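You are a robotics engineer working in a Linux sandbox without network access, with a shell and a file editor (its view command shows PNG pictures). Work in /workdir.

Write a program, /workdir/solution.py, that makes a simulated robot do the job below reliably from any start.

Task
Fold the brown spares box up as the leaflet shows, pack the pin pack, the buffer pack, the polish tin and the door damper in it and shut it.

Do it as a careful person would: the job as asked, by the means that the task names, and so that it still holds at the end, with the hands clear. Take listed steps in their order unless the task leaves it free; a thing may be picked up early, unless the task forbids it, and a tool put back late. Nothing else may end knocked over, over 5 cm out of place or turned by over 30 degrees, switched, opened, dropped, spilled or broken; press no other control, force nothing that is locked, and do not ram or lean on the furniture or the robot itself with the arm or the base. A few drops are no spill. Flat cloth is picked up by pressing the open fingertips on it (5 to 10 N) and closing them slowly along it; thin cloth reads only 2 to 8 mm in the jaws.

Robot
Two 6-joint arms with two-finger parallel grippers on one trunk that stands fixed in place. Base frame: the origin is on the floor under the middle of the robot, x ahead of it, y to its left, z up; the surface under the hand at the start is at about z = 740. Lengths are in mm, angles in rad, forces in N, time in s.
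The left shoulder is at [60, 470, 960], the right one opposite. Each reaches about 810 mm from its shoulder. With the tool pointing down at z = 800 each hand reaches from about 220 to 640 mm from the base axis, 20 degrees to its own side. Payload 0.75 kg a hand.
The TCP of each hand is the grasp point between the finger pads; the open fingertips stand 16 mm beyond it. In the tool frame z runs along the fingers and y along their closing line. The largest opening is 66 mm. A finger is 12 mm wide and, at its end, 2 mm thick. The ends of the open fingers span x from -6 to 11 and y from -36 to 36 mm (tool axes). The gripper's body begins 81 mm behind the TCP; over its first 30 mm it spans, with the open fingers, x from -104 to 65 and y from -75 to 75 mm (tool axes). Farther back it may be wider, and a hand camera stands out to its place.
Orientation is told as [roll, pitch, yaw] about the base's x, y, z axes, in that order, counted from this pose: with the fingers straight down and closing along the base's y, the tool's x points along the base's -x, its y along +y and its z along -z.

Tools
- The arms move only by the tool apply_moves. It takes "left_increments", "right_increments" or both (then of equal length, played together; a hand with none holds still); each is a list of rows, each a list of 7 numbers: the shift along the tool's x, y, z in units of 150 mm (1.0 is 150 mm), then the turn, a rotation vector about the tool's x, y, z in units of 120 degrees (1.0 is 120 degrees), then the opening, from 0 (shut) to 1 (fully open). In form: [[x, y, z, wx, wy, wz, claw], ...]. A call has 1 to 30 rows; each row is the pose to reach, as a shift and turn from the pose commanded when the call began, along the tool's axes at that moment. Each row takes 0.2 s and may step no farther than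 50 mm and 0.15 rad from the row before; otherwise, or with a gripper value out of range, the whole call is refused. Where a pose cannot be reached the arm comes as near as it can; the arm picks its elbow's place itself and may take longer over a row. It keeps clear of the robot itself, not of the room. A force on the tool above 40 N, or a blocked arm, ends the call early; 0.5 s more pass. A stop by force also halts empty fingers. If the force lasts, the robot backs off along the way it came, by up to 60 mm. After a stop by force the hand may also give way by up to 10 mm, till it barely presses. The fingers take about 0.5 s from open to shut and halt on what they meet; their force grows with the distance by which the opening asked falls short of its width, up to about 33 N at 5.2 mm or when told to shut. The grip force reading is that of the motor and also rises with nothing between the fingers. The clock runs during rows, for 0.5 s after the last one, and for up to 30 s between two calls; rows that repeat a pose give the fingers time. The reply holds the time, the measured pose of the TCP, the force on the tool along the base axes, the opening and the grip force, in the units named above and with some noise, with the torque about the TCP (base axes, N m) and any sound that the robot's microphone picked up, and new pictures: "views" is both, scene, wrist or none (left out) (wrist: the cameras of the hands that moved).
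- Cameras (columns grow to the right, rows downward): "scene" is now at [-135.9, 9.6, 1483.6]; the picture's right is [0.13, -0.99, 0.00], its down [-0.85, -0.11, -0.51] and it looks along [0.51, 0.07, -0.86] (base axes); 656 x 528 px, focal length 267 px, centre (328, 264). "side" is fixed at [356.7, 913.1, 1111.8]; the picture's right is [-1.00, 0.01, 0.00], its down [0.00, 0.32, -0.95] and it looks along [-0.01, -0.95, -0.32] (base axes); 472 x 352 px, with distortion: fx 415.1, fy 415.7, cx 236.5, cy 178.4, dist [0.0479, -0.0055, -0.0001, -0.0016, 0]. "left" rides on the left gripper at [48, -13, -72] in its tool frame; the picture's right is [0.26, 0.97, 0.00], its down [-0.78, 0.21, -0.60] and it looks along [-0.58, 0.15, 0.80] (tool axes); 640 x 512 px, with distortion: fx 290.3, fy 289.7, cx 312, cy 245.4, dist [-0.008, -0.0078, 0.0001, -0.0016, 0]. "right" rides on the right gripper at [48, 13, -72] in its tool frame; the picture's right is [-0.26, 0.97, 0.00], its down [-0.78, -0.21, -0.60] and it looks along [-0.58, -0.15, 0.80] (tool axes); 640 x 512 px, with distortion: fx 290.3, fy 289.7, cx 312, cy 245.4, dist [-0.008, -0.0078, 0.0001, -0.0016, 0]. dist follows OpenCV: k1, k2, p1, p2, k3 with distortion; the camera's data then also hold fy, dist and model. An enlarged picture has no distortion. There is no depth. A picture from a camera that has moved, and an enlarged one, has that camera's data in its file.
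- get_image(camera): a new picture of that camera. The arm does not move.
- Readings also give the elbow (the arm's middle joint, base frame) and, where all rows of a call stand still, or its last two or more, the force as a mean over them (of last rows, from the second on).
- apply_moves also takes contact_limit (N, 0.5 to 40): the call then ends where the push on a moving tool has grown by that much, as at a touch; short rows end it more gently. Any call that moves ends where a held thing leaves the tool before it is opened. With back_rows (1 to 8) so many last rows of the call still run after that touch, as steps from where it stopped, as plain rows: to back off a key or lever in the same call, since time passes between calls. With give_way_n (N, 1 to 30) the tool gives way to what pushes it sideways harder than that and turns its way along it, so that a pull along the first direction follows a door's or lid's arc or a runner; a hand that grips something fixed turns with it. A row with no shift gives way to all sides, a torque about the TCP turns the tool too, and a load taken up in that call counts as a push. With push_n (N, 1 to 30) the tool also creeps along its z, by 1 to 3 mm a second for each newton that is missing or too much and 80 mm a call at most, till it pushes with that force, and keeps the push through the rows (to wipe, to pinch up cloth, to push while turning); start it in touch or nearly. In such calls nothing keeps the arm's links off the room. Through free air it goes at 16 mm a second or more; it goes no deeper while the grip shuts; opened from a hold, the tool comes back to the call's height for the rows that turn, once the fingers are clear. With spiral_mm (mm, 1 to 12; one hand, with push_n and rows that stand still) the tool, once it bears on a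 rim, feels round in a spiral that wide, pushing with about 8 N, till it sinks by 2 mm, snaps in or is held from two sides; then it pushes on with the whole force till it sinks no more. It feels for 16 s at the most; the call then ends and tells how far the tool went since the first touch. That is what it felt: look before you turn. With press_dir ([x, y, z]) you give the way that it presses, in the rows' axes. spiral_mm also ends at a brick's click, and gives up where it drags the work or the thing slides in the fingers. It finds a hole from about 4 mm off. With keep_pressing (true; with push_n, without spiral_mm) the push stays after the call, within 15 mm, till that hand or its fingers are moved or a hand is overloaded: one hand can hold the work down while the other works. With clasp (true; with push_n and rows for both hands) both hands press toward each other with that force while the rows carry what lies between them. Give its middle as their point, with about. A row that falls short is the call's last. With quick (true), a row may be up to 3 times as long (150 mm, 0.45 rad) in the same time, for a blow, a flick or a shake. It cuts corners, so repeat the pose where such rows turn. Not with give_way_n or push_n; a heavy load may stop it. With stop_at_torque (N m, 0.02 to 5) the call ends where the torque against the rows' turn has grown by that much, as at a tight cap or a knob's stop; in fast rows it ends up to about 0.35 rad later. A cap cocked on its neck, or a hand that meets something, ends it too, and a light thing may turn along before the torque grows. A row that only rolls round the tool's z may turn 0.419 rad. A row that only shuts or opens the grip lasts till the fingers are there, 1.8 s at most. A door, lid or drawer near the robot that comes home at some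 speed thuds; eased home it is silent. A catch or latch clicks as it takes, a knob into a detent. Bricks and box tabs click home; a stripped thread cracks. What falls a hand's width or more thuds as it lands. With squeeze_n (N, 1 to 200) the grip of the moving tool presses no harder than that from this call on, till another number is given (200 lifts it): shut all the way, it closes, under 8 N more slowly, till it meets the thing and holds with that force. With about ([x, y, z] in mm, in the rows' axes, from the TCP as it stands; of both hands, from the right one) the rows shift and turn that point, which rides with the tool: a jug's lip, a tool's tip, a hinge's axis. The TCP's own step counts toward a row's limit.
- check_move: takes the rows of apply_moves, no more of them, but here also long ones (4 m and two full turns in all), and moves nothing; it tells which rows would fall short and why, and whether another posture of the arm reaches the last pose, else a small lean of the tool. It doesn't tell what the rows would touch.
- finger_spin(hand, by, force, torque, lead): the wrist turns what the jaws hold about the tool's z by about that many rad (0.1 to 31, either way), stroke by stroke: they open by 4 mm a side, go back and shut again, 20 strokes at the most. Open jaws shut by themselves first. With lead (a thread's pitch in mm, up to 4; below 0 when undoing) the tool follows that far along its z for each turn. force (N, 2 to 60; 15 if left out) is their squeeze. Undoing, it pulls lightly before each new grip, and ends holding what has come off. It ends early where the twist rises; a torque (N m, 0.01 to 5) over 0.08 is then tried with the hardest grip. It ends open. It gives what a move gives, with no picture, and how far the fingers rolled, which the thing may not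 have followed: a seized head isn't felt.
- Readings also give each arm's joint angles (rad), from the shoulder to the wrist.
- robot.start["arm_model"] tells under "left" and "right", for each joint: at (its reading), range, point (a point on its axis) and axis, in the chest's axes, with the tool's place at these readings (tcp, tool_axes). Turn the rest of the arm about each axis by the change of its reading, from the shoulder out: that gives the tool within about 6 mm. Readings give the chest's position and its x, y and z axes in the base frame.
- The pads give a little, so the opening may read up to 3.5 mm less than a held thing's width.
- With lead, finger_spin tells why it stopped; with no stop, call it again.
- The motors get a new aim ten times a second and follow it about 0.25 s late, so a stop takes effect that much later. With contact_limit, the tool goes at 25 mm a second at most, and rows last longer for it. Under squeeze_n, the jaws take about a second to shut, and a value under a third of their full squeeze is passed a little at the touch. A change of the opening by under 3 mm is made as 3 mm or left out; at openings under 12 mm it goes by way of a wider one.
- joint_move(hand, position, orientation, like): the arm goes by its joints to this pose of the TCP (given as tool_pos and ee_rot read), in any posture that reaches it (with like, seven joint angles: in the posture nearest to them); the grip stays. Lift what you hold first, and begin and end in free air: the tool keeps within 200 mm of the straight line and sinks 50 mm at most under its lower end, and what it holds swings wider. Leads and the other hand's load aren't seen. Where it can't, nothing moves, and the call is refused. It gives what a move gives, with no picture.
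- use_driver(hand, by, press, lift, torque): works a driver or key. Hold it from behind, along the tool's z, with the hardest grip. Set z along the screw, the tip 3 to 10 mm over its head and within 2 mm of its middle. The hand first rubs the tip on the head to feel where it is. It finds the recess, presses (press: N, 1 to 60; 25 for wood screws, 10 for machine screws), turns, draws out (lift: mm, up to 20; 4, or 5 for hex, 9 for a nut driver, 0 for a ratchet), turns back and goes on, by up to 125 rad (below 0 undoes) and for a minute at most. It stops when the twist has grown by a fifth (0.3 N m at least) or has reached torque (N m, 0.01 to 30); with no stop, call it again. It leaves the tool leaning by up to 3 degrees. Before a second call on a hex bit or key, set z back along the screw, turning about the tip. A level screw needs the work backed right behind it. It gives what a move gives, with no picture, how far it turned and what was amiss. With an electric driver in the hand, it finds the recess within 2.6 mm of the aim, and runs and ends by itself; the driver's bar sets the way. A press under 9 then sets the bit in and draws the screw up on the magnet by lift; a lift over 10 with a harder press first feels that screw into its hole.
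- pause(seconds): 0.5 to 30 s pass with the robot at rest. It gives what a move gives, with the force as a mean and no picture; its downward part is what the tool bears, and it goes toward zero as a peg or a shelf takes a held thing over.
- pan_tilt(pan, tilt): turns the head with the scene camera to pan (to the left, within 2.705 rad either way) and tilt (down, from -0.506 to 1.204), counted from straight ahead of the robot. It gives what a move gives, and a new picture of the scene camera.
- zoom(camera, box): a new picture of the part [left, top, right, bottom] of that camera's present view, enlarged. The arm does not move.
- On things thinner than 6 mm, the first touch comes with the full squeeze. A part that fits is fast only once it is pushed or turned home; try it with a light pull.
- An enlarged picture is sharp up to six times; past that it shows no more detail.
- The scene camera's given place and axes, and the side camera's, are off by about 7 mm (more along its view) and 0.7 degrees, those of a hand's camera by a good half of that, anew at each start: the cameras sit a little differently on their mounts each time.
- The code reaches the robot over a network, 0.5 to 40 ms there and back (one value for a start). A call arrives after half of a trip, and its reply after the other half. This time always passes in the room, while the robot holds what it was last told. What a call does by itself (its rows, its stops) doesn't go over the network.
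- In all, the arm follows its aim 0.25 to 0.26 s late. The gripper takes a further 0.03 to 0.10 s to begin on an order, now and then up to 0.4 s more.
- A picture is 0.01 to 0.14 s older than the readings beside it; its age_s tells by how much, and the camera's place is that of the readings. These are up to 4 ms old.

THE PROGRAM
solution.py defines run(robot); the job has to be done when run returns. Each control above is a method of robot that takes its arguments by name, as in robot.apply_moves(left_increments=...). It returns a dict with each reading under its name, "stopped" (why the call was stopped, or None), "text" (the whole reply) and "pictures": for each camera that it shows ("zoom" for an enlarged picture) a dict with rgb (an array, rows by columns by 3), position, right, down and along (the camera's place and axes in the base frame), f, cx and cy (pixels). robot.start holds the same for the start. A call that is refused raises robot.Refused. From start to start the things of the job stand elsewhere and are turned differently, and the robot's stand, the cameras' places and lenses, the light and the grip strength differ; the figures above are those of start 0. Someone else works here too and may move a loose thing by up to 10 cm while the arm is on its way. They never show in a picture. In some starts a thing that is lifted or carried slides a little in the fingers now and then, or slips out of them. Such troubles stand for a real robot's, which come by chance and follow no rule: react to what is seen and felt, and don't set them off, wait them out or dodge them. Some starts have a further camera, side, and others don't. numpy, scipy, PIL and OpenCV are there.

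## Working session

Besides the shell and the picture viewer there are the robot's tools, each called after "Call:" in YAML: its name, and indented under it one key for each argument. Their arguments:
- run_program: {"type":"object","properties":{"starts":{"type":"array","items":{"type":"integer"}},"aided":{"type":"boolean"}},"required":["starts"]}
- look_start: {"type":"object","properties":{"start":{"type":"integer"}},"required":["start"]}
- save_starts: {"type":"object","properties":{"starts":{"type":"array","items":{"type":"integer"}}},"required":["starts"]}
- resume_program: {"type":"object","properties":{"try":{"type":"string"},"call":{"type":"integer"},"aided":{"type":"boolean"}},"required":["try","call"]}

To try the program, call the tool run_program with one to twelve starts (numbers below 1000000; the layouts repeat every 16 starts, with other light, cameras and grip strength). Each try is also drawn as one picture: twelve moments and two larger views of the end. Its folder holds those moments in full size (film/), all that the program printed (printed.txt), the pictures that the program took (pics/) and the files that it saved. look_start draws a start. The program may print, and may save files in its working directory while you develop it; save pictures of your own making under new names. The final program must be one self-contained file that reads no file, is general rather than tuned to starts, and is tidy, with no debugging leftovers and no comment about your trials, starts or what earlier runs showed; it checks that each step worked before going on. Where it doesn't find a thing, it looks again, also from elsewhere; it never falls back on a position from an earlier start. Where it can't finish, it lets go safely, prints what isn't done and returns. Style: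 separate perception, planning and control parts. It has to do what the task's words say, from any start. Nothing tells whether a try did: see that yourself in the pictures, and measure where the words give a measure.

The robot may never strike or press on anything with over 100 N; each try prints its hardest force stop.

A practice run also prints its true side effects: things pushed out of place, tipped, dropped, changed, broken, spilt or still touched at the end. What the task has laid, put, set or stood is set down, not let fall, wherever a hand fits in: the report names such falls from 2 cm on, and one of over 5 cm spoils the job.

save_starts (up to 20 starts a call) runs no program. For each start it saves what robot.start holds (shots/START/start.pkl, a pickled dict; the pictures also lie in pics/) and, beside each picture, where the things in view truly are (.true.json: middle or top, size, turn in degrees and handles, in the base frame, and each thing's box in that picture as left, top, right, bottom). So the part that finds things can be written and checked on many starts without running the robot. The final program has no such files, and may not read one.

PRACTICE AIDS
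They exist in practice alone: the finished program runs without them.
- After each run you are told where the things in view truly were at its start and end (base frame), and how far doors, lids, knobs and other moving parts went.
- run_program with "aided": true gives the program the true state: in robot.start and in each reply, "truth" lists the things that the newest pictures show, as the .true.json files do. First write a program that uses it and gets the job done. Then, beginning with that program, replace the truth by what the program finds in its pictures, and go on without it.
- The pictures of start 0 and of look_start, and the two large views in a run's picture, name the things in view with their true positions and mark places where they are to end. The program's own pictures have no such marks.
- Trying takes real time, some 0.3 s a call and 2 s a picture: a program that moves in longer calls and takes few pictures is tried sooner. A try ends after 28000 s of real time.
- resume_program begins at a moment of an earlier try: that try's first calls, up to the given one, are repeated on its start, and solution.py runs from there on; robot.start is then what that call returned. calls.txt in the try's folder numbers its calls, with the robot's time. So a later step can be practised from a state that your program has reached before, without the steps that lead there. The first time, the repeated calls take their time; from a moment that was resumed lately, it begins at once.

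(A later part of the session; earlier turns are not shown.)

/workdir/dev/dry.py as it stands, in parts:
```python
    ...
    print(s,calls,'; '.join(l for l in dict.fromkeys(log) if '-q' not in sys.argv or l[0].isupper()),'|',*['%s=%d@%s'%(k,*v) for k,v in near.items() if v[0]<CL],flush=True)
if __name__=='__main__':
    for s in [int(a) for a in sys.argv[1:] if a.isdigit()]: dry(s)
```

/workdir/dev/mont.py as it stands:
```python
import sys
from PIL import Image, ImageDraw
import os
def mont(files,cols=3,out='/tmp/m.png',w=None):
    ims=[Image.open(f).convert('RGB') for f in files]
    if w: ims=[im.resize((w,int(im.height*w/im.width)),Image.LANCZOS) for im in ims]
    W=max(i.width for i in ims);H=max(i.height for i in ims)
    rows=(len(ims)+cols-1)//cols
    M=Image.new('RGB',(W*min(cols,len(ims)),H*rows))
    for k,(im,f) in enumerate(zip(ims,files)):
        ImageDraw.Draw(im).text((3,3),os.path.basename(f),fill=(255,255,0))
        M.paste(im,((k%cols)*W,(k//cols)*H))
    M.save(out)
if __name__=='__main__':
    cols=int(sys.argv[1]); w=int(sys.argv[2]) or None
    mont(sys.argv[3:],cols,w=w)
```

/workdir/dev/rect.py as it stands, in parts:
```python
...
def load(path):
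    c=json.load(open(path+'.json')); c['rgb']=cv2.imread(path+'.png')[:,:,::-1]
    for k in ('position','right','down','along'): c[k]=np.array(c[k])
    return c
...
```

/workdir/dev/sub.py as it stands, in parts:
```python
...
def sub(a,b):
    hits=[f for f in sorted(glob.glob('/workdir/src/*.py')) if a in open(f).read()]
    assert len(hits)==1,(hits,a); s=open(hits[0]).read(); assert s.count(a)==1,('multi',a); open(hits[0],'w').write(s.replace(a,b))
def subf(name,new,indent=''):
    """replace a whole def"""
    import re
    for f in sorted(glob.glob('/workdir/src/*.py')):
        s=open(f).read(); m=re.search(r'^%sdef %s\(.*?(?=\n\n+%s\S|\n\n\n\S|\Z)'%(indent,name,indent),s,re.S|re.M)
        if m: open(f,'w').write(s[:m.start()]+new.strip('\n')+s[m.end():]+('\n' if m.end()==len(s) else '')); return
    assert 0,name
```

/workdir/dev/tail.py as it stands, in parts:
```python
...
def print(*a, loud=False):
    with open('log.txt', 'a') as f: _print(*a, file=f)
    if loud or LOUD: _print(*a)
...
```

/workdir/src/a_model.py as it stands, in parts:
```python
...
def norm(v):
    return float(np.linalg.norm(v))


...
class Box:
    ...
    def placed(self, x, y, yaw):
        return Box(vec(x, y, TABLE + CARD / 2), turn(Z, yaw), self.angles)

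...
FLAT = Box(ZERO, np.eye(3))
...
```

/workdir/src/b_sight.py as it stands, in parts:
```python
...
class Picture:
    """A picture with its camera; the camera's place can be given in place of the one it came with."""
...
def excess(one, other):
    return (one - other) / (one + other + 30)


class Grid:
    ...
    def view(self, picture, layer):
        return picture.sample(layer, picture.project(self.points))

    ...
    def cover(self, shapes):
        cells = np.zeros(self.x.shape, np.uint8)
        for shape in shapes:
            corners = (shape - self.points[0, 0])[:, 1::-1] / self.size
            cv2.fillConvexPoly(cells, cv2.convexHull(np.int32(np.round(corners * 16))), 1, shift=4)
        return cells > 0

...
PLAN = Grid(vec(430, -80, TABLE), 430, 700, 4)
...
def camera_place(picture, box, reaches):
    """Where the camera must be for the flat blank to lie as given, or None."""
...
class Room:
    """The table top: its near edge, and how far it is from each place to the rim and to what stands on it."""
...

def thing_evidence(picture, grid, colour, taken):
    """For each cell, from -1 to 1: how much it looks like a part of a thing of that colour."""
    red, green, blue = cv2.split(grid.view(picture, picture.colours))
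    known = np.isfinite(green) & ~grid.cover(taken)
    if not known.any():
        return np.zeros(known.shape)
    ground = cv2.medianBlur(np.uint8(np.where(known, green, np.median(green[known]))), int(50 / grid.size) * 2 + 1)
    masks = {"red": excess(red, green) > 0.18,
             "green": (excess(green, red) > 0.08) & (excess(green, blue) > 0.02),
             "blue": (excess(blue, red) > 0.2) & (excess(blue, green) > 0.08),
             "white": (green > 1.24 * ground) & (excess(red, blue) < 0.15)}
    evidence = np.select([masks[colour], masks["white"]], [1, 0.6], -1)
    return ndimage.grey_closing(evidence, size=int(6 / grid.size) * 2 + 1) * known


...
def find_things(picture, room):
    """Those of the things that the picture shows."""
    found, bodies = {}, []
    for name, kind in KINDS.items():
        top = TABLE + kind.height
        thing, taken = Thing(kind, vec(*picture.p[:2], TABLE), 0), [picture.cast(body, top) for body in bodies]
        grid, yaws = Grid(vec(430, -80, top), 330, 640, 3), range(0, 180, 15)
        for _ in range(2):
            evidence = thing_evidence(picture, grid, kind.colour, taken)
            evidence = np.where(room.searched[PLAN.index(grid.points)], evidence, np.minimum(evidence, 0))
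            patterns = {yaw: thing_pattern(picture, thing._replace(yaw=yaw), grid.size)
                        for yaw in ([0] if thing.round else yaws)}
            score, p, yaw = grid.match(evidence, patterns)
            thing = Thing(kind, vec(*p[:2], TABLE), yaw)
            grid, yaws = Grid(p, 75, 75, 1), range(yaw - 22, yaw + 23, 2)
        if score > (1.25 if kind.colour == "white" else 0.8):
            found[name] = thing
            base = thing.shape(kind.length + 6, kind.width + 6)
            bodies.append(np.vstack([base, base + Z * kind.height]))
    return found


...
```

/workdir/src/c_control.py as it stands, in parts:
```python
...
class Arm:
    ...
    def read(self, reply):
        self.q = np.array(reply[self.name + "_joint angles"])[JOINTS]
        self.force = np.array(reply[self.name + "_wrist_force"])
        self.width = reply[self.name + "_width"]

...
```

```bash
cd /workdir && cat dev/tail.py && cat /tmp/t7.py && cat dev/ld.py && ls shots | head -50 && ls runs | tail -30
```

```text
# ================= debug tail
import os, pickle, sys, time as _time, traceback
np.set_printoptions(precision=1, suppress=True, linewidth=200)
_print = print
def print(*a, loud=False):
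    with open('log.txt', 'a') as f: _print(*a, file=f)
    if loud or LOUD: _print(*a)
class Spy:
    def __init__(s, robot):
        s._r = robot; s.n = 0; s.start = robot.start; s.Refused = robot.Refused; s.truth = {}; s.fresh = {}; s.last = robot.start; s.note(robot.start)
    def note(s, r):
        if r.get('truth') and r.get('pictures'):
            s.fresh = {t['name'].replace('brown spares box ', '').replace('right', 'near').replace('left', 'far').replace('lid wing', 'wing').replace('lid flap', 'flap'): t for t in r['truth']}
            s.truth.update(s.fresh)
    def __getattr__(s, k):
        f = getattr(s._r, k)
        def call(**a):
            r = f(**a); s.n += 1; s.last = r; s.note(r)
            for line in r['text'].splitlines():
                if any(w in line for w in ('heard', 'short by', 'stopped')): print('   #%d' % s.n, line[:170])
            return r
        return call
SHORT = {n: ''.join(w[0] for w in n.split()) if ' ' in n else n[:2] for n in PANELS}
SHORT.update({'near wing': 'nwg', 'far wing': 'fwg', 'front wall': 'FW', 'back wall': 'BW', 'wall top': 'top', 'inner wall': 'IW'})
def _state(spy, box):
    t = spy.truth.get('brown spares box'); out = '(%d,%d,%.0f)' % (*box.p[:2], box.yaw % 360)
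    if t: out += ' err(%d,%d,%.0f%s)' % (*(box.p[:2] - t['centre'][:2]), wrap(box.yaw - t['yaw']), ' TILT%d' % t['tilt'] if t['tilt'] > 1 else '')
    for n, a in box.angles.items():
        g = spy.fresh.get(n, {}).get('now')
        if 'tab' not in n and (abs(a) > 4 or abs(g or 0) > 4) and not (n in LOCKED and a == LOCKED[n] and abs(a - (g or a)) < 8):
            out += ' %s %.0f' % (SHORT[n], a) + ('' if g is None or abs(g - a) < 2.5 else '/%.0f' % g)
    return out
def _wrap(cls, name, after=None, before=None):
    f = getattr(cls, name)
    def g(self, *a, **k):
        if before: before(self, *a, **k)
        try: r = f(self, *a, **k)
        except Trouble as e:
            if not getattr(e, 'told', 0):
                e.told = 1; fr = [x for x in traceback.extract_tb(e.__traceback__) if x.name not in ('g', 'play', 'move')]
                print('   #%d TROUBLE' % SPY.n, str(e)[:90], '@', ' '.join('%s:%d' % (x.name, x.lineno) for x in fr), loud=True)
            raise
        if after: after(self, r, *a, **k)
        return r
    setattr(cls, name, g)
def _follow(self, r, box, *changed):
    if changed: print('   #%d see' % SPY.n, _state(SPY, r))
    if self.place: pickle.dump((SPY.last['pictures']['zoom'], self.place, (box.p, box.R, box.angles), changed, SPY.fresh), open('follow%04d.pkl' % SPY.n, 'wb'))
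_wrap(Sight, 'follow', _follow)
STATE = '/workdir/state'
def _key(r): return '%s_%.1f' % (os.getcwd().split('start')[-1], r['time'])
def _nearest(r):
    s = os.getcwd().split('start')[-1] + '_'
    return min((f for f in os.listdir(STATE) if f.startswith(s)), key=lambda f: abs(float(f[len(s):-4]) - r['time']))
def _save(job, step):
    os.makedirs(STATE, exist_ok=True)
    pickle.dump(dict(n=SPY.n, step=step, arms=[(a.errors, a.sent, a.claw, tuple(a.aim)) for a in job.hands.both], clicks=job.hands.clicks, over={k: (v if k != 'rgb' else np.zeros(v.shape, np.uint8)[..., :1]) for k, v in job.sight.overview.__dict__.items()}, place=job.sight.place,
        box=(job.box.p, job.box.R, job.box.angles), room=job.room.__dict__, things={n: (t.p, t.yaw) for n, t in job.things.items()}, locked=job.box.locked), open(f'{STATE}/{_key(SPY.last)}.pkl', 'wb'))
def _load(job):
    d = pickle.load(open(f'{STATE}/{_nearest(SPY.start)}', 'rb')); SPY.n = d['n']
    for a, (e, s, c, aim) in zip(job.hands.both, d['arms']): a.errors, a.sent, a.claw, a.aim = e, s, c, Aim(*aim)
    job.hands.clicks = d['clicks']; job.hands.adrift = False; job.sight.overview = Picture.__new__(Picture); job.sight.overview.__dict__ = d['over']; job.sight.place = d['place']
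    job.box = Box(*d['box']); job.room = Room.__new__(Room); job.room.__dict__ = d['room']; job.things = {n: Thing(KINDS[n], *t) for n, t in d['things'].items()}
    if d['locked']: job.box = job.box.folded(LOCKED)
    return d['step']
def _trace(names):
    f = _move
    def g(self, paths, *a, **k):
        fr = sys._getframe(1); L = fr.f_locals
        if fr.f_code.co_name == 'crease' and 'now' in L: L['cut'].__dict__.setdefault('log', []).append('%d@%d' % (L['now'], L['force']))
        if not (fr.f_code.co_name in names and JOB.box): return f(self, paths, *a, **k)
        n = max(map(len, paths.values())) if SPLIT else 1
        for i in range(n):
            f(self, {arm: aims[i:i + 1] for arm, aims in paths.items() if aims[i:]} if SPLIT else paths, *a, **k)
            JOB.sight.zoom([JOB.box.at(0, TRACE_V, 30)]); t = SPY.truth['brown spares box']
            print('  #%d %s:%d' % (SPY.n, fr.f_code.co_name[:9], fr.f_lineno), *['%s %.0f' % (SHORT[n], SPY.fresh[n]['now']) for n in TRACE_PANELS if n in SPY.fresh], '|', *['%s(%d %d %d) F(%d %d %d) w%.0f' % (a.name[0], *JOB.box.local(a.pose()[0]), *(JOB.box.R.T @ a.force), a.width) for a in paths], '|', *np.int32(t['centre'][:2]), int(t['yaw']) % 360, *(['T%d' % t['tilt']] if t['tilt'] > 1 else []))
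    Hands.move = g
for _n in ('take_bearings', 'fold_side', 'fold_ear', 'raise_front_wall', 'roll_front_wall', 'raise_back_wall', 'pack_one', 'fold_flap', 'fold_wing', 'shut_lid', 'drag', 'tow', 'set_aside', 'withdraw'):
    _wrap(Job, _n)
_wrap(Job, 'drag', before=lambda s, g: print('   #%d drag (%d,%d,%.0f)->(%d,%d)' % (SPY.n, *s.box.p[:2], s.box.yaw % 360, *g.p[:2])))
_wrap(Job, 'tow', before=lambda s, g: print('   #%d tow (%d,%d,%.0f)->(%d,%d)' % (SPY.n, *s.box.p[:2], s.box.yaw % 360, *g.p[:2])))
_wrap(Job, 'carry', before=lambda s, arm, name, take, lay, place, height: print('   #%d carry %s %s (%d,%d)->(%d,%d) tilt %.0f roll %.0f' % (SPY.n, arm.name[0], name, *s.things[name].p[:2], *place.p[:2], np.degrees(np.arccos(-take[2, 2])), np.degrees(np.arcsin(take[2, 1])))))
def _mark(job, *a):
    if job.box is not None and MARKS: job.hands.wait(0.5); _save(job, STEP); print('   mark', SPY.n, *a)
for _n in ('fold_side', 'fold_ear', 'fold_flap', 'fold_wing', 'shut_lid', 'roll_front_wall'):
    _wrap(Job, _n, before=_mark)
MARKS = True
def _all(job):
    got = {}
    if not SPY.truth: return ''
    for v in (-110, 0, 110, 260):
        job.sight.zoom([job.box.at(0, v)]); got.update(SPY.fresh)
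    return ' '.join('%s %.0f' % (SHORT[n], got[n]['now']) for n in PANELS if n in got and abs(got[n].get('now', 0)) > 3) + ' | ' + ' '.join('%s(%d,%d,%d%s)' % (n[:3], *job.box.local(vec(*got[n]['centre'])), ' T%d' % got[n]['tilt'] if got[n]['tilt'] > 5 else '') for n in KINDS if n in got and job.box.locked)
_move = Hands.move
def _crease(self, paths, *a, **k):
    fr = sys._getframe(1); L = fr.f_locals
    if fr.f_code.co_name == 'crease' and 'now' in L: L['cut'].__dict__.setdefault('log', []).append('%d@%d' % (L['now'], L['force']))
    _move(self, paths, *a, **k)
Hands.move = _crease
_wrap(Job, 'crease', after=lambda s, r, name, cut, *a, **k: print('      crease', name, *getattr(cut, 'log', [])))
def run(robot):
    global SPY, JOB, STEP
    SPY = Spy(robot); JOB = job = Job(SPY); first = _load(job) if robot.start['time'] > 0 else 0
    if TRACE: _trace(TRACE)
    for k, (name, step) in list(enumerate(job.steps()))[first:LAST + 1]:
        if k and 'left_joint angles' in SPY.last: _save(job, k)
        STEP = k; print('STEP', k, name, 'call', SPY.n, 't %.0f' % SPY.last['time'])
        try: step()
        except Exception as e:
            if not isinstance(e, Trouble): print(traceback.format_exc())
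            print('FAILED', k, e, loud=True); job.withdraw(); break
        if k == 0: print('   edge', job.room.edge, 'depth', [int(job.room.depth(y)) for y in (150, 0, -150, -300)], _state(SPY, job.box))
        if k in (2, 3, 6): print('   truth', _all(job))
        job.hands.wait(0.5)
    else:
        if LAST < 7: _save(job, LAST + 1)
        print('END call', SPY.n, 't %.0f' % SPY.last['time'], _all(job), loud=True)
PRE = int(os.getcwd().split('start')[-1]) in ()
src=''.join(open(f).read() for f in sorted(__import__('glob').glob('/workdir/src/[a-e]_*.py')))
src=src.replace("        if score > (1.25","        print('   ',name,'%.2f'%score,thing.p[:2],thing.yaw)\n        if score > (1.25")
exec(src); import json,pickle,glob
st=pickle.load(open(sorted(glob.glob('/workdir/state/6_*.pkl'),key=lambda f:float(f.split('_')[-1][:-4]))[0],'rb'))
room=Room.__new__(Room); room.__dict__=st['room']
def pic(f,place=None):
    d=json.load(open(f+'.json')); d['rgb']=cv2.imread(f+'.png')[...,::-1].copy(); return Picture(d,place)
for f,pl in (('101_zoom',st['place']),('127_left',None),('128_zoom',st['place']),('171_left',None)):
    print(f); find_things(pic('/workdir/runs/069_start6/pics/'+f,pl),room)
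cv2.imwrite('/tmp/m.png',cv2.imread('/workdir/runs/069_start6/pics/127_left.png'))
import glob,pickle,sys
src=''.join(open(f).read() for f in sorted(glob.glob('/workdir/src/[a-e]_*.py'))); exec(compile(src,'solution.py','exec'))
np.set_printoptions(precision=1,suppress=True,linewidth=200)
0
1
10
11
12
13
14
15
2
3
4
5
6
7
8
9
052_start0
053_start0
054_start0
055_start0
056_start0
057_start0
058_start0
059_start0
060_start0
061_start0
062_start0
063_start0
064_start1
064_start12
064_start8
065_start1
066_start12
066_start14
066_start2
066_start3
066_start4
066_start5
066_start6
066_start7
067_start12
068_start2
069_start12
069_start2
069_start6
069_start9
```

```bash
cd /workdir && cat src/a_model.py; ls shots/0 shots/0/pics; nproc
```

```text
"""Folds a mailer box as its leaflet shows, packs four things in it and shuts it.

Parts: geometry and the model of the box, perception, control, planning, and the steps of the job.
Lengths are in mm and forces in N; hinge angles, yaws and leans are in degrees.
"""
from collections import namedtuple
from copy import copy
from functools import cached_property
from itertools import product

import cv2
import numpy as np
from scipy import ndimage
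from scipy.optimize import least_squares
from scipy.spatial.transform import Rotation

# ---------------------------------------------------------------- geometry

X, Y, Z = np.eye(3)
ZERO = np.zeros(3)
TABLE = 740.0


class Trouble(Exception):
    """A step cannot go on as planned."""


def vec(*values):
    return np.array(values, float)


def norm(v):
    return float(np.linalg.norm(v))


def unit(v):
    return np.asarray(v, float) / norm(v)


def level(v):
    return unit(vec(v[0], v[1], 0))


def cross(a, b):
    return vec(a[1] * b[2] - a[2] * b[1], a[2] * b[0] - a[0] * b[2], a[0] * b[1] - a[1] * b[0])


def tan(degrees):
    return np.tan(np.radians(degrees))


def polar(radius, degrees):
    return radius * vec(np.cos(np.radians(degrees)), np.sin(np.radians(degrees)))


def wrap(degrees):
    return (degrees + 180) % 360 - 180


def spin(axis, radians):
    x, y, z = axis
    c, s = np.cos(radians), np.sin(radians)
    k = 1 - c
    return np.array([[c + x * x * k, x * y * k - z * s, x * z * k + y * s],
                     [y * x * k + z * s, c + y * y * k, y * z * k - x * s],
                     [z * x * k - y * s, z * y * k + x * s, c + z * z * k]])


def turn(axis, degrees):
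    return spin(axis, np.radians(degrees))


def to_vector(R):
    return Rotation.from_matrix(R).as_rotvec()


def to_matrix(w):
    return spin(unit(w), norm(w)) if np.any(w) else np.eye(3)


def squared_up(R):
    return Rotation.from_matrix(R).as_matrix()


def frame(pointing, closing):
    """Axes of a tool whose fingers point one way and close as nearly as they can along another."""
    z = unit(pointing)
    y = unit(closing - (closing @ z) * z)
    return np.array([cross(y, z), y, z]).T


# ---------------------------------------------------------------- the box and its contents

CARD = 2.7
SIGN = {"near": 1, "far": -1}
Panel = namedtuple("Panel", "parent hinge outward outline")


def die_cut():
    """The panels of the flat blank; u runs to the near side, v from the base to the lid."""
    def mirrored(half):
        return half + [(-u, v) for u, v in reversed(half)]

    panels = {
        "base": (None, (0, 0), (0, 1), mirrored([(96.5, -81.5), (96.5, 81.6)])),
        "front wall": ("base", (0, -81.5), (0, -1), mirrored([(97.5, -132.6), (97.5, -81.5)])),
        "wall top": ("front wall", (0, -132.6), (0, -1), mirrored([(93.5, -139.2), (93.5, -132.6)])),
        "inner wall": ("wall top", (0, -139.2), (0, -1), mirrored([(90.5, -188.5), (93.5, -139.2)])),
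        "back wall": ("base", (0, 81.6), (0, 1), mirrored([(96.3, 81.6), (96.3, 132.6)])),
        "lid": ("back wall", (0, 132.6), (0, 1), mirrored([(92.3, 132.6), (92.3, 285.4)])),
        "flap": ("lid", (0, 285.4), (0, 1), mirrored([(87.5, 285.4), (76, 328)]))}
    wall = [(96.5, -78.2), (147.4, -78.2), (147.4, 78.2), (96.5, 78.2)]
    ear = [(99.6, 78.2), (145.6, 78.2), (145.6, 118.3), (135.6, 137.3), (99.6, 137.3)]
    wing = [(92.3, 138.8), (99.8, 140.4), (108.7, 146), (117.8, 155.8), (126.7, 169.2), (135, 186.2),
            (135, 263), (92.3, 279)]
    tab = [(35.5, -188.5), (37.5, -191.5), (68.5, -191.5), (70.5, -188.5)]
    for side, s in SIGN.items():
        panels[side + " side"] = "base", (96.5 * s, 0), (s, 0), np.multiply(wall, (s, 1))
        panels[side + " front ear"] = side + " side", (122 * s, -78.2), (0, -1), np.multiply(ear, (s, -1))
        panels[side + " back ear"] = side + " side", (122 * s, 78.2), (0, 1), np.multiply(ear, (s, 1))
        panels[side + " wing"] = "lid", (92.3 * s, 225), (s, 0), np.multiply(wing, (s, 1))
        panels[side + " tab"] = "inner wall", (53 * s, -188.5), (0, -1), np.multiply(tab, (s, 1))
    return {name: Panel(parent, vec(*hinge, 0), vec(*outward, 0),
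                        cv2.convexHull(np.float32(outline))[:, 0].astype(float))
            for name, (parent, hinge, outward, outline) in panels.items()}


def rim(outline, heights, spacing=4.0):
    """Points along a polygon at each of the heights, and its direction there."""
    rows = []
    for a, b in zip(outline, np.roll(outline, -1, 0)):
        count = max(1, round(norm(b - a) / spacing))
        rows += [(*(a + (b - a) * (i + 0.5) / count), z, *unit(b - a), 0) for i in range(count) for z in heights]
    return np.array(rows)[:, :3], np.array(rows)[:, 3:]


PANELS = die_cut()
RIMS = {name: rim(panel.outline, (-CARD / 2, CARD / 2)) for name, panel in PANELS.items()}


def carried_by(name):
    """A panel and all those that move with it."""
    return [name] + [part for other, panel in PANELS.items() if panel.parent == name for part in carried_by(other)]


class Box:
    """The pose of the base and the angle of each hinge."""

    def __init__(self, p, R, angles=None):
        self.p, self.R = p, R
        self.U, self.V = R[:, 0], R[:, 1]
        self.yaw = np.degrees(np.arctan2(R[1, 0], R[0, 0]))
        self.angles = {name: 0.0 for name in PANELS} | (angles or {})
        self.frames = {None: (R, p)}
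        for name, panel in PANELS.items():
            Q, t = self.frames[panel.parent]
            fold = turn(cross(panel.outward, Z), self.angles[name])
            self.frames[name] = Q @ fold, t + Q @ (panel.hinge - fold @ panel.hinge)

    @property
    def locked(self):
        return LOCKED.items() <= self.angles.items()

    def moves(self, name):
        return not (self.locked and name in LOCKED)

    def placed(self, x, y, yaw):
        return Box(vec(x, y, TABLE + CARD / 2), turn(Z, yaw), self.angles)

    def folded(self, angles):
        return Box(self.p, self.R, self.angles | angles)

    def nudged(self, change, hinges):
        """Shifted and turned by the first six numbers, with the hinges bent by the others."""
        angles = {name: self.angles[name] + by for name, by in zip(hinges, change[6:])}
        return Box(self.p + change[:3], to_matrix(np.radians(change[3:6])) @ self.R, self.angles | angles)

    def at(self, u, v, z=0.0):
        """A point in the axes of the base, with z counted from its underside."""
        return self.p + self.R @ vec(u, v, z - CARD / 2)

    def on(self, name, u, v, off=0.0):
        """Where a point of the flat blank is now, off the middle of the card towards its inner face."""
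        Q, t = self.frames[name]
        return Q @ vec(u, v, off) + t

    def local(self, p):
        return self.R.T @ (p - self.p) + Z * CARD / 2

    def corners(self, name):
        return np.array([self.on(name, u, v) for u, v in PANELS[name].outline])

    def edges(self, names=PANELS):
        points = [RIMS[name][0] @ self.frames[name][0].T + self.frames[name][1] for name in names]
        return np.vstack(points), np.vstack([RIMS[name][1] @ self.frames[name][0].T for name in names])

    def first_hit(self, eye, targets):
        """Where each ray first meets the card, as a share of the way to its target."""
        nearest = np.full(len(targets), np.inf)
        for name, panel in PANELS.items():
            Q, t = self.frames[name]
            start, rays = (eye - t) @ Q, (targets - eye) @ Q
            sides = np.roll(panel.outline, -1, 0) - panel.outline
            inward = np.c_[-sides[:, 1], sides[:, 0]]
            bounds = np.sum(inward * panel.outline, 1)
            for z in (-CARD / 2, CARD / 2):
                share = (z - start[2]) / (rays[:, 2] + 1e-9)
                inside = ((start[:2] + rays[:, :2] * share[:, None]) @ inward.T >= bounds - 0.01).all(1)
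                nearest = np.where(inside & (share > 0), np.minimum(nearest, share), nearest)
        return nearest


FLAT = Box(ZERO, np.eye(3))
# Creasing a side wall hard may bend its ears backward, down to this angle.
LEAST = {name: -60 if name.endswith(" ear") else 0 for name in PANELS}
# The hinges that are fixed once the tabs are in their slots.
LOCKED = {"front wall": 90, "wall top": 85, "inner wall": 95, "near side": 89, "far side": 89,
          "near front ear": 90, "far front ear": 90}

# Each thing's size, its length with what sticks out at either end, how far its colour runs down its sides,
# and its place in the box: u, v and the turn of its long side from v.
Kind = namedtuple("Kind", "length width height span colour band place")
KINDS = {"polish tin": Kind(47, 47, 19, 47, "red", 7, (-37, 41, 0)),
         "pin pack": Kind(62, 40, 20, 62, "blue", 20, (-37, -22, 0)),
         "buffer pack": Kind(55, 36, 18, 55, "green", 18, (37, -24, 0)),
         "door damper": Kind(52, 20, 17, 86, "white", 0, (33, 36, 90))}


class Thing(namedtuple("Thing", "kind p yaw")):
    """One of the things to be packed, with the point under its middle and the heading of its long side."""

    @property
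    def round(self):
        return self.kind.length == self.kind.width

    def shape(self, length, width):
        if self.round:
            corners = [polar(0.5, angle) for angle in range(0, 360, 20)]
        else:
            corners = [(0.5, 0.5), (-0.5, 0.5), (-0.5, -0.5), (0.5, -0.5)]
        return self.p + np.multiply(corners, (length, width)) @ turn(Z, self.yaw)[:, :2].T

    def footprint(self, beside=0.0):
        return self.shape(self.kind.span, self.kind.width + 2 * beside)
shots/0:
pics
start.pkl

shots/0/pics:
000_left.json
000_left.png
000_left.true.json
000_right.json
000_right.png
000_right.true.json
000_scene.json
000_scene.png
000_scene.true.json
000_side.json
000_side.png
000_side.true.json
2
```

```bash
cd /workdir && for r in 064_start1 064_start8 064_start12 065_start1 066_start12 066_start14 066_start2 066_start3 066_start4 066_start5 066_start7 069_start6 069_start9 057_start0; do echo $r $(ls runs/$r/pics/*.png | wc -l) $(ls runs/$r/pics/*true* 2>/dev/null | wc -l); done; ls runs/069_start6 | head -30; ls runs/069_start6/pics | head -80 | tr '\n' ' '; cat runs/069_start6/pics/101_zoom.json; ls state | wc -l
```

```text
064_start1 123 0
064_start8 135 0
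064_start12 48 0
065_start1 2 0
066_start12 96 0
066_start14 140 0
066_start2 77 0
066_start3 134 0
066_start4 133 0
066_start5 139 0
066_start7 128 0
069_start6 65 0
069_start9 46 0
057_start0 22 0
calls.txt
film
film.png
follow0101.pkl
follow0111.pkl
follow0121.pkl
follow0131.pkl
follow0141.pkl
follow0161.pkl
follow0179.pkl
log.txt
pics
printed.txt
solution.py
000_left.json 000_left.png 000_right.json 000_right.png 000_scene.json 000_scene.png 000_side.json 000_side.png 004_scene.json 004_scene.png 005_zoom.json 005_zoom.png 006_zoom.json 006_zoom.png 011_left.json 011_left.png 015_left.json 015_left.png 019_left.json 019_left.png 023_left.json 023_left.png 026_left.json 026_left.png 030_left.json 030_left.png 034_left.json 034_left.png 037_left.json 037_left.png 043_right.json 043_right.png 046_right.json 046_right.png 050_right.json 050_right.png 054_right.json 054_right.png 057_right.json 057_right.png 061_right.json 061_right.png 065_right.json 065_right.png 070_right.json 070_right.png 074_zoom.json 074_zoom.png 075_zoom.json 075_zoom.png 077_zoom.json 077_zoom.png 078_zoom.json 078_zoom.png 079_zoom.json 079_zoom.png 082_left.json 082_left.png 086_left.json 086_left.png 091_left.json 091_left.png 096_left.json 096_left.png 101_zoom.json 101_zoom.png 104_left.json 104_left.png 122_zoom.json 122_zoom.png 123_zoom.json 123_zoom.png 127_left.json 127_left.png 128_zoom.json 128_zoom.png 131_zoom.json 131_zoom.png 133_zoom.json 133_zoom.png {"position": [-129.4, -0.0, 1489.9], "right": [-0.0008, -1.0, 0.0], "down": [-0.8123, 0.0006, -0.5832], "along": [0.5832, -0.0004, -0.8123], "f": 469.1, "cx": 304.5, "cy": 243.9, "age_s": 0.041}180
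```

Call:
save_starts:
  starts: [100,101,102,103,104,105,106,107,108,109,110,111,112,113,114,115,116,117,118,119]

```text
shots/100: start.pkl, pics/000_scene.true.json, pics/000_right.true.json, pics/000_left.true.json, pics/000_side.true.json
shots/101: start.pkl, pics/000_scene.true.json, pics/000_right.true.json, pics/000_left.true.json, pics/000_side.true.json
shots/102: start.pkl, pics/000_scene.true.json, pics/000_right.true.json, pics/000_left.true.json, pics/000_side.true.json
shots/103: start.pkl, pics/000_scene.true.json, pics/000_right.true.json, pics/000_left.true.json, pics/000_side.true.json
shots/104: start.pkl, pics/000_scene.true.json, pics/000_right.true.json, pics/000_left.true.json, pics/000_side.true.json
shots/105: start.pkl, pics/000_scene.true.json, pics/000_right.true.json, pics/000_left.true.json, pics/000_side.true.json
shots/106: start.pkl, pics/000_scene.true.json, pics/000_right.true.json, pics/000_left.true.json, pics/000_side.true.json
shots/107: start.pkl, pics/000_scene.true.json, pics/000_right.true.json, pics/000_left.true.json, pics/000_side.true.json
shots/108: start.pkl, pics/000_scene.true.json, pics/000_right.true.json, pics/000_left.true.json, pics/000_side.true.json
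shots/109: start.pkl, pics/000_scene.true.json, pics/000_right.true.json, pics/000_left.true.json, pics/000_side.true.json
shots/110: start.pkl, pics/000_scene.true.json, pics/000_right.true.json, pics/000_left.true.json, pics/000_side.true.json
shots/111: start.pkl, pics/000_scene.true.json, pics/000_right.true.json, pics/000_left.true.json, pics/000_side.true.json
shots/112: start.pkl, pics/000_scene.true.json, pics/000_right.true.json, pics/000_left.true.json, pics/000_side.true.json
shots/113: start.pkl, pics/000_scene.true.json, pics/000_right.true.json, pics/000_left.true.json, pics/000_side.true.json
shots/114: start.pkl, pics/000_scene.true.json, pics/000_right.true.json, pics/000_left.true.json, pics/000_side.true.json
shots/115: start.pkl, pics/000_scene.true.json, pics/000_right.true.json, pics/000_left.true.json, pics/000_side.true.json
shots/116: start.pkl, pics/000_scene.true.json, pics/000_right.true.json, pics/000_left.true.json, pics/000_side.true.json
shots/117: start.pkl, pics/000_scene.true.json, pics/000_right.true.json, pics/000_left.true.json, pics/000_side.true.json
shots/118: start.pkl, pics/000_scene.true.json, pics/000_right.true.json, pics/000_left.true.json, pics/000_side.true.json
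shots/119: start.pkl, pics/000_scene.true.json, pics/000_right.true.json, pics/000_left.true.json, pics/000_side.true.json
```

```bash
cd /workdir && python3 -c "
import json
for t in json.load(open('shots/6/pics/000_scene.true.json')):
    if 'brown' not in t['name']: print(t)
" | cut -c1-400; python3 dev/mont.py 2 700 runs/069_start6/pics/101_zoom.png runs/069_start6/pics/127_left.png
```

```text
Traceback (most recent call last):
  File "<string>", line 4, in <module>
    if 'brown' not in t['name']: print(t)
                      ~^^^^^^^^
TypeError: string indices must be integers, not 'str'
```

```bash
cd /workdir && python3 -c "
import json
d=json.load(open('shots/6/pics/000_scene.true.json')); print(d.keys())
for k,v in d.items():
    if isinstance(v,list):
        for t in v:
            if 'brown' not in t['name']: print(t)
" | cut -c1-330
```

```text
dict_keys(['time_s', 'things'])
{'name': 'pin pack', 'centre': [330.0, 127.0, 750.0], 'size': [62.0, 40.0, 20.0], 'yaw': -34.0, 'tilt': 0, 'foot_top_z': [740.0, 760.0], 'box': [301, 244, 329, 271]}
{'name': 'buffer pack', 'centre': [370.0, 229.0, 749.0], 'size': [55.0, 36.0, 18.0], 'yaw': -3.0, 'tilt': 0, 'foot_top_z': [740.0, 758.0], 'box': [270, 228, 290, 251]}
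{'name': 'polish tin', 'centre': [556.0, 228.0, 749.0], 'size': [47.0, 47.0, 19.0], 'yaw': -139.0, 'tilt': 0, 'foot_top_z': [740.0, 759.0], 'box': [288, 180, 304, 196]}
{'name': 'door damper', 'centre': [444.0, 97.0, 748.0], 'size': [69.0, 20.0, 17.0], 'yaw': -21.0, 'tilt': 0, 'foot_top_z': [740.0, 757.0], 'box': [325, 214, 342, 235]}
```

View /tmp/m.png

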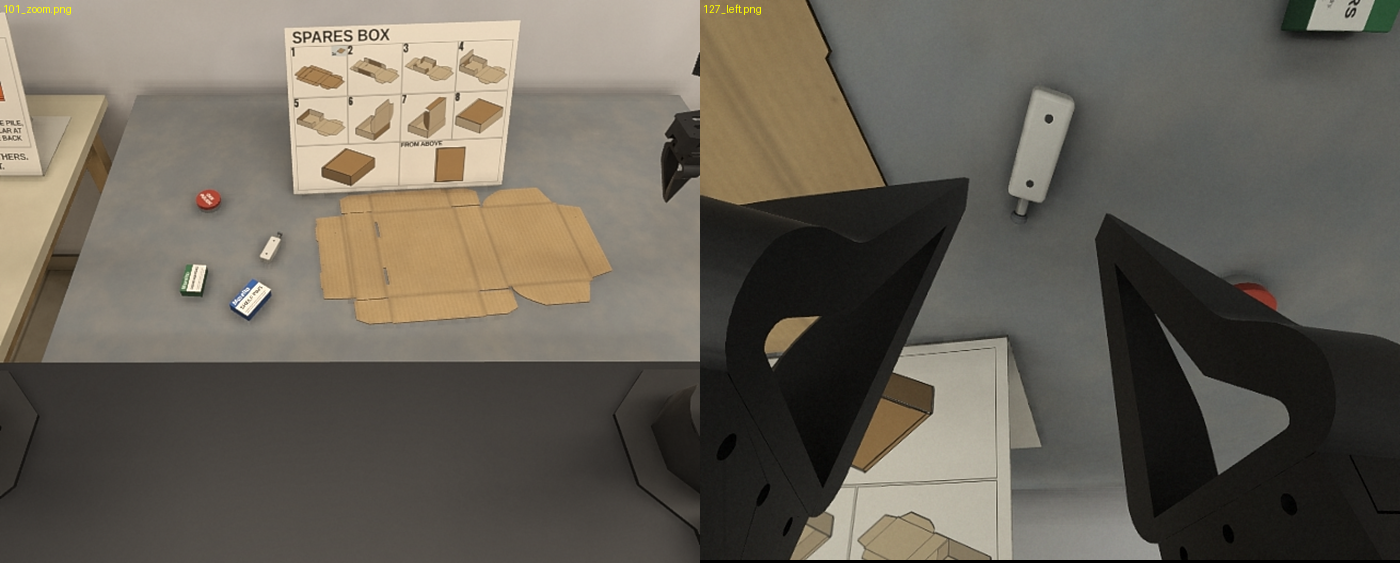

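```bash
cd /workdir && cat > dev/tt.py <<'EOF'
# scores of find_things on start pictures (truth known) 
import sys,json,os
src=''.join(open(f).read() for f in sorted(__import__('glob').glob('/workdir/src/[a-e]_*.py')))
src=src.replace("        if score > ","        LOG.append((name,score,thing))\n        if score > ")
LOG=[]
exec(src); import pickle,glob
def pic(f,place=None):
    d=json.load(open(f+'.json')); d['rgb']=cv2.imread(f+'.png')[...,::-1].copy(); return Picture(d,place)
def rooms(s):
    f=f'/tmp/room{s}.pkl'
    if os.path.exists(f):
        d,place=pickle.load(open(f,'rb')); room=Room.__new__(Room); room.__dict__=d; return room,place
    P=pic(f'shots/{s}/pics/000_scene'); T={t['name']:t for t in json.load(open(f'shots/{s}/pics/000_scene.true.json'))['things']}
    b=T['brown spares box']; box=FLAT.placed(*b['centre'][:2],b['yaw'])
    place=camera_place(P,box,(12,8,5,4,3)) or (P.p,P.R); P.p,P.R=place
    room=Room(P,box); pickle.dump((room.__dict__,place),open(f,'wb')); return room,place
if __name__=='__main__':
  S=sys.argv[1:] or sorted(os.listdir('shots'),key=int)
  for s in S:
    room,place=rooms(s); out=s.rjust(4)
    for cam in ('scene','left','right'):
        T={t['name']:t for t in json.load(open(f'shots/{s}/pics/000_{cam}.true.json'))['things']}
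        LOG.clear(); found=find_things(pic(f'shots/{s}/pics/000_{cam}',place if cam=='scene' else None),room); out+=' |'
        for name,score,thing in LOG:
            allT={t['name']:t for c in ('scene','left','right','side') if os.path.exists(f'shots/{s}/pics/000_{c}.true.json') for t in json.load(open(f'shots/{s}/pics/000_{c}.true.json'))['things']}
            e=norm(thing.p[:2]-allT[name]['centre'][:2]) if name in allT else 999
            ok=e<(16 if cam=='scene' else 40)
            out+=' %s%4.2f%s'%(' ' if ok else 'x',score,('!' if name in found else ' ') if not ok else (' ' if name in found else '?'))
    print(out)
EOF
time python3 dev/tt.py
```

```text
   0 |  1.30   1.06   1.07   1.35  |  1.38   1.10   1.14  x0.31  | x0.61  x0.53   0.46?  1.20?
   1 |  1.38   1.09   0.70?  1.31  |  1.16  x0.45   1.03   0.92? | x0.34  x0.21  x0.24  x1.16 
   2 |  1.45   0.56?  0.84   1.39  |  1.43   0.96   1.00   1.38  | x0.51   0.70?  1.18  x1.16 
   3 |  1.19   1.03   0.78?  1.43  |  1.23   1.18   1.09  x1.03  |  1.41  x0.22  x0.26  x0.74 
   4 |  1.44   0.88   0.68?  1.37  |  1.44   1.16   0.40? x0.65  | x0.47   0.57? x0.36   1.13?
   5 |  1.25   0.50?  0.51?  1.43  |  1.43  x0.41   1.17   1.41  | x0.68  x0.34   1.19  x1.18 
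   6 |  0.95   0.61?  0.63?  1.41  | x1.39! x1.03! x1.18!  1.46  |  1.19   0.56? x0.38   1.39 
   7 |  1.24   0.83   1.14   1.45  | x0.64   1.07   1.20   1.33  |  1.38  x0.28   0.64? x1.34!
   8 |  1.10   0.73? x0.73   1.40  | x0.71   1.19   1.21   1.44  | x0.25  x0.23  x0.24  x0.29 
   9 |  1.45   1.02   0.78? x1.40! |  1.46   1.15   1.02  x1.18  | x0.24  x0.23  x0.23  x0.37 
  10 |  1.19   1.14   1.09   1.43  |  1.43  x0.39   1.16   1.34  | x0.46  x0.23  x0.33  x1.21 
  11 |  1.25   0.96   0.96   1.39  |  1.15   1.11   1.09   1.32  | x0.40  x0.17   1.11  x0.85 
  12 | x0.72   0.99   0.89   1.36  | x0.70   1.16  x0.32  x1.06  | x0.62   1.17  x0.26  x0.13 
  13 |  1.43   0.45?  0.78?  1.39  |  1.44   1.11   1.13   1.40  | x0.24  x0.18   0.41? x0.48 
  14 |  1.39   0.67?  0.92   1.44  |  1.46   0.79?  1.16  x1.06  | x0.17  x0.12  x0.14   1.38 
  15 |  1.43   0.84   0.95   1.33  |  1.45   1.10   1.15   0.54? | x0.62   1.21   0.98  x1.00 
 100 |  1.28   0.88   0.79?  1.41  |  1.47   1.10   0.33?  1.32  | x0.21  x0.07  x0.13   0.93?
 101 |  1.34   0.37? x0.50   1.43  |  1.47   0.97   0.87  x0.14  |  0.49? x0.20   0.64? x0.88 
 102 |  1.37   0.63?  0.73?  1.38  | x1.45!  0.98   1.01   1.19? | x0.44   0.56? x0.41   1.37 
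 103 |  1.26   0.70?  1.14   1.42  | x0.45   0.37? x0.42   1.36  |  1.31  x0.19  x0.16  x0.12 
 104 |  1.39   0.82   0.47?  1.37  | x0.66   1.11   0.99   1.38  |  1.45   0.78? x0.35  x0.89 
 105 |  1.41   1.12   0.95  x1.01  |  1.44   1.18   1.20  x1.04  | x0.37   0.33?  0.62? x0.85 
 106 |  1.35   1.02   0.95   1.42  |  1.28  x0.34   1.11   1.22? | x0.66  x0.37   1.20   1.24?
 107 |  1.25   1.04   1.03   1.39  | x0.43   0.55?  0.53?  1.32  | x0.59   0.85   0.51?  1.37 
 108 | x0.71   0.78?  0.67?  1.40  | x0.68   1.02  x0.36  x1.07  | x0.63   1.22  x0.09  x0.18 
 109 |  1.40  x0.37   0.72?  1.39  |  1.14   1.16   1.10   1.43  | x0.26  x0.12  x0.17  x0.72 
 110 |  1.43   0.84   0.95   1.44  |  1.45   0.94   1.19  x1.03  | x0.71  x0.44   1.07  x1.10 
 111 |  1.43   0.98   1.03   1.31  |  1.11   1.19   1.15   0.86? | x0.42  x0.30  x0.35  x0.93 
 112 |  1.02   0.82   0.83   1.38  |  1.03   1.02   1.04  x0.27  | x0.55  x0.30   1.11  x0.19 
 113 |  1.36   1.04   0.78?  1.38  |  1.41  x0.47   1.05  x1.38! | x0.59  x0.22   1.03  x1.21 
 114 |  1.45   0.53?  0.87   1.39  |  1.42   0.84   1.14  x0.29  | x0.50   0.53?  1.02  x1.24 
 115 |  1.13   1.01   1.01   1.44  |  1.39   1.14   1.19  x1.15  |  1.32  x0.22  x0.12   0.85?
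 116 |  1.43   1.00   0.79?  1.31  |  1.45   1.14  x0.25  x0.34  | x0.58   0.73? x0.49   1.24?
 117 |  1.22   0.70?  0.55?  1.43  |  1.45   1.11   1.11   1.42  | x0.67  x0.40   1.17  x1.09 
 118 |  0.69?  0.61?  0.61?  1.29  | x1.32!  1.06  x1.17!  1.42  | x0.63   1.19   0.65? x1.32!
 119 |  1.15   0.37?  1.04   1.44  | x0.53   0.83   0.88   1.26  |  1.33  x0.24   0.47? x0.81 
real	0m31.193s
user	0m30.472s
sys	0m0.613s
```

```bash
cd /workdir && cat > /tmp/c1.py <<'EOF'
import json,cv2,numpy as np
rows=[]
for s in (5,6,13,101,109,118,119,0,11):
    im=cv2.imread(f'shots/{s}/pics/000_scene.png'); T={t['name']:t for t in json.load(open(f'shots/{s}/pics/000_scene.true.json'))['things']}
    row=[]
    for n in ('polish tin','pin pack','buffer pack','door damper'):
        if n in T:
            l,t,r,b=T[n]['box']; x,y=(l+r)//2,(t+b)//2
            row.append(cv2.resize(im[y-20:y+20,x-20:x+20],(140,140),interpolation=cv2.INTER_NEAREST))
        else: row.append(np.zeros((140,140,3),np.uint8))
    rows.append(np.vstack(row))
cv2.imwrite('/tmp/m.png',np.hstack(rows))
EOF
python3 /tmp/c1.py
```

```text
(no output)
```

View /tmp/m.png

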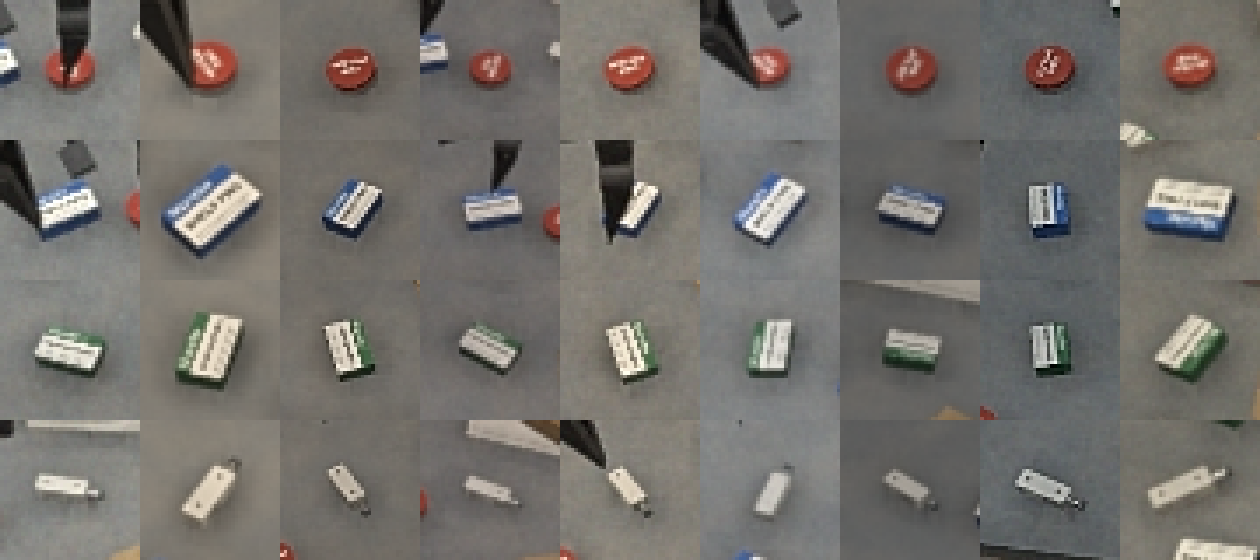

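```bash
cd /workdir && PYTHONPATH=dev python3 - <<'EOF'
from sub import *
subf('thing_evidence','''def table_tint(picture, room):
    """The colour that the grey table has in this picture."""
    rgb = PLAN.view(picture, picture.colours)[room.searched]
    grey = rgb[np.abs(excess(rgb[:, 0], rgb[:, 2])) < 0.15]
    return np.median(grey / grey.mean(1, keepdims=True).clip(1), 0) if len(grey) else np.ones(3)


def thing_evidence(grid, rgb, colour, taken):
    """For each cell, from -1 to 1: how much it looks like a part of a thing of that colour, or of its white label."""
    red, green, blue = cv2.split(rgb)
    known = np.isfinite(green) & ~grid.cover(taken)
    if not known.any():
        return np.zeros(known.shape)
    ground = cv2.medianBlur(np.uint8(np.where(known, green, np.median(green[known]))), int(50 / grid.size) * 2 + 1)
    white = (green > 1.2 * ground) & (excess(red, blue) < 0.14)
    masks = {"red": excess(red, green) > 0.2,
             "green": (excess(green, red) > 0.06) & (excess(green, blue) > 0.03),
             "blue": (excess(blue, red) > 0.14) & (excess(blue, green) > 0.06)}

    def close_to(mask):
        return cv2.blur(np.float32(mask & known), (int(56 / grid.size),) * 2) > 0.02

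    if colour == "white":
        part = white & ~close_to(masks["green"] | masks["blue"])
    else:
        part = masks[colour] | white & close_to(masks[colour])
    return ndimage.grey_closing(2.0 * part - 1, size=int(6 / grid.size) * 2 + 1) * known
''',0)
sub('''    found, bodies = {}, []
''','''    found, bodies, tint = {}, [], table_tint(picture, room)
''')
sub("thing_evidence(picture, grid, kind.colour, taken)","thing_evidence(grid, grid.view(picture, picture.colours) / tint, kind.colour, taken)")
EOF
cat dev/sub.py; time python3 dev/tt.py
```

```text
import glob
def sub(a,b):
    hits=[f for f in sorted(glob.glob('/workdir/src/*.py')) if a in open(f).read()]
    assert len(hits)==1,(hits,a); s=open(hits[0]).read(); assert s.count(a)==1,('multi',a); open(hits[0],'w').write(s.replace(a,b))
def subf(name,new,indent=''):
    """replace a whole def"""
    import re
    for f in sorted(glob.glob('/workdir/src/*.py')):
        s=open(f).read(); m=re.search(r'^%sdef %s\(.*?(?=\n\n+%s\S|\n\n\n\S|\Z)'%(indent,name,indent),s,re.S|re.M)
        if m: open(f,'w').write(s[:m.start()]+new.strip('\n')+s[m.end():]+('\n' if m.end()==len(s) else '')); return
    assert 0,name
   0 |  1.30   1.06   1.07   1.35  |  1.38   1.10   1.14  x0.31  | x0.61  x0.53   0.46?  1.20?
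   1 |  1.38   1.09   0.70?  1.31  |  1.16  x0.45   1.03   0.92? | x0.34  x0.21  x0.24  x1.16 
   2 |  1.45   0.56?  0.84   1.39  |  1.43   0.96   1.00   1.38  | x0.51   0.70?  1.18  x1.16 
   3 |  1.19   1.03   0.78?  1.43  |  1.23   1.18   1.09  x1.03  |  1.41  x0.22  x0.26  x0.74 
   4 |  1.44   0.88   0.68?  1.37  |  1.44   1.16   0.40? x0.65  | x0.47   0.57? x0.36   1.13?
   5 |  1.25   0.50?  0.51?  1.43  |  1.43  x0.41   1.17   1.41  | x0.68  x0.34   1.19  x1.18 
   6 |  0.95   0.61?  0.63?  1.41  | x1.39! x1.03! x1.18!  1.46  |  1.19   0.56? x0.38   1.39 
   7 |  1.24   0.83   1.14   1.45  | x0.64   1.07   1.20   1.33  |  1.38  x0.28   0.64? x1.34!
   8 |  1.10   0.73? x0.73   1.40  | x0.71   1.19   1.21   1.44  | x0.25  x0.23  x0.24  x0.29 
   9 |  1.45   1.02   0.78? x1.40! |  1.46   1.15   1.02  x1.18  | x0.24  x0.23  x0.23  x0.37 
  10 |  1.19   1.14   1.09   1.43  |  1.43  x0.39   1.16   1.34  | x0.46  x0.23  x0.33  x1.21 
  11 |  1.25   0.96   0.96   1.39  |  1.15   1.11   1.09   1.32  | x0.40  x0.17   1.11  x0.85 
  12 | x0.72   0.99   0.89   1.36  | x0.70   1.16  x0.32  x1.06  | x0.62   1.17  x0.26  x0.13 
  13 |  1.43   0.45?  0.78?  1.39  |  1.44   1.11   1.13   1.40  | x0.24  x0.18   0.41? x0.48 
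  14 |  1.39   0.67?  0.92   1.44  |  1.46   0.79?  1.16  x1.06  | x0.17  x0.12  x0.14   1.38 
  15 |  1.43   0.84   0.95   1.33  |  1.45   1.10   1.15   0.54? | x0.62   1.21   0.98  x1.00 
 100 |  1.28   0.88   0.79?  1.41  |  1.47   1.10   0.33?  1.32  | x0.21  x0.07  x0.13   0.93?
 101 |  1.34   0.37? x0.50   1.43  |  1.47   0.97   0.87  x0.14  |  0.49? x0.20   0.64? x0.88 
 102 |  1.37   0.63?  0.73?  1.38  | x1.45!  0.98   1.01   1.19? | x0.44   0.56? x0.41   1.37 
 103 |  1.26   0.70?  1.14   1.42  | x0.45   0.37? x0.42   1.36  |  1.31  x0.19  x0.16  x0.12 
 104 |  1.39   0.82   0.47?  1.37  | x0.66   1.11   0.99   1.38  |  1.45   0.78? x0.35  x0.89 
 105 |  1.41   1.12   0.95  x1.01  |  1.44   1.18   1.20  x1.04  | x0.37   0.33?  0.62? x0.85 
 106 |  1.35   1.02   0.95   1.42  |  1.28  x0.34   1.11   1.22? | x0.66  x0.37   1.20   1.24?
 107 |  1.25   1.04   1.03   1.39  | x0.43   0.55?  0.53?  1.32  | x0.59   0.85   0.51?  1.37 
 108 | x0.71   0.78?  0.67?  1.40  | x0.68   1.02  x0.36  x1.07  | x0.63   1.22  x0.09  x0.18 
 109 |  1.40  x0.37   0.72?  1.39  |  1.14   1.16   1.10   1.43  | x0.26  x0.12  x0.17  x0.72 
 110 |  1.43   0.84   0.95   1.44  |  1.45   0.94   1.19  x1.03  | x0.71  x0.44   1.07  x1.10 
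 111 |  1.43   0.98   1.03   1.31  |  1.11   1.19   1.15   0.86? | x0.42  x0.30  x0.35  x0.93 
 112 |  1.02   0.82   0.83   1.38  |  1.03   1.02   1.04  x0.27  | x0.55  x0.30   1.11  x0.19 
 113 |  1.36   1.04   0.78?  1.38  |  1.41  x0.47   1.05  x1.38! | x0.59  x0.22   1.03  x1.21 
 114 |  1.45   0.53?  0.87   1.39  |  1.42   0.84   1.14  x0.29  | x0.50   0.53?  1.02  x1.24 
 115 |  1.13   1.01   1.01   1.44  |  1.39   1.14   1.19  x1.15  |  1.32  x0.22  x0.12   0.85?
 116 |  1.43   1.00   0.79?  1.31  |  1.45   1.14  x0.25  x0.34  | x0.58   0.73? x0.49   1.24?
 117 |  1.22   0.70?  0.55?  1.43  |  1.45   1.11   1.11   1.42  | x0.67  x0.40   1.17  x1.09 
 118 |  0.69?  0.61?  0.61?  1.29  | x1.32!  1.06  x1.17!  1.42  | x0.63   1.19   0.65? x1.32!
 119 |  1.15   0.37?  1.04   1.44  | x0.53   0.83   0.88   1.26  |  1.33  x0.24   0.47? x0.81 Traceback (most recent call last):
  File "<stdin>", line 2, in <module>
  File "/workdir/dev/sub.py", line 11, in subf
    assert 0,name
           ^
AssertionError: thing_evidence

real	0m26.812s
user	0m25.720s
sys	0m1.292s
```

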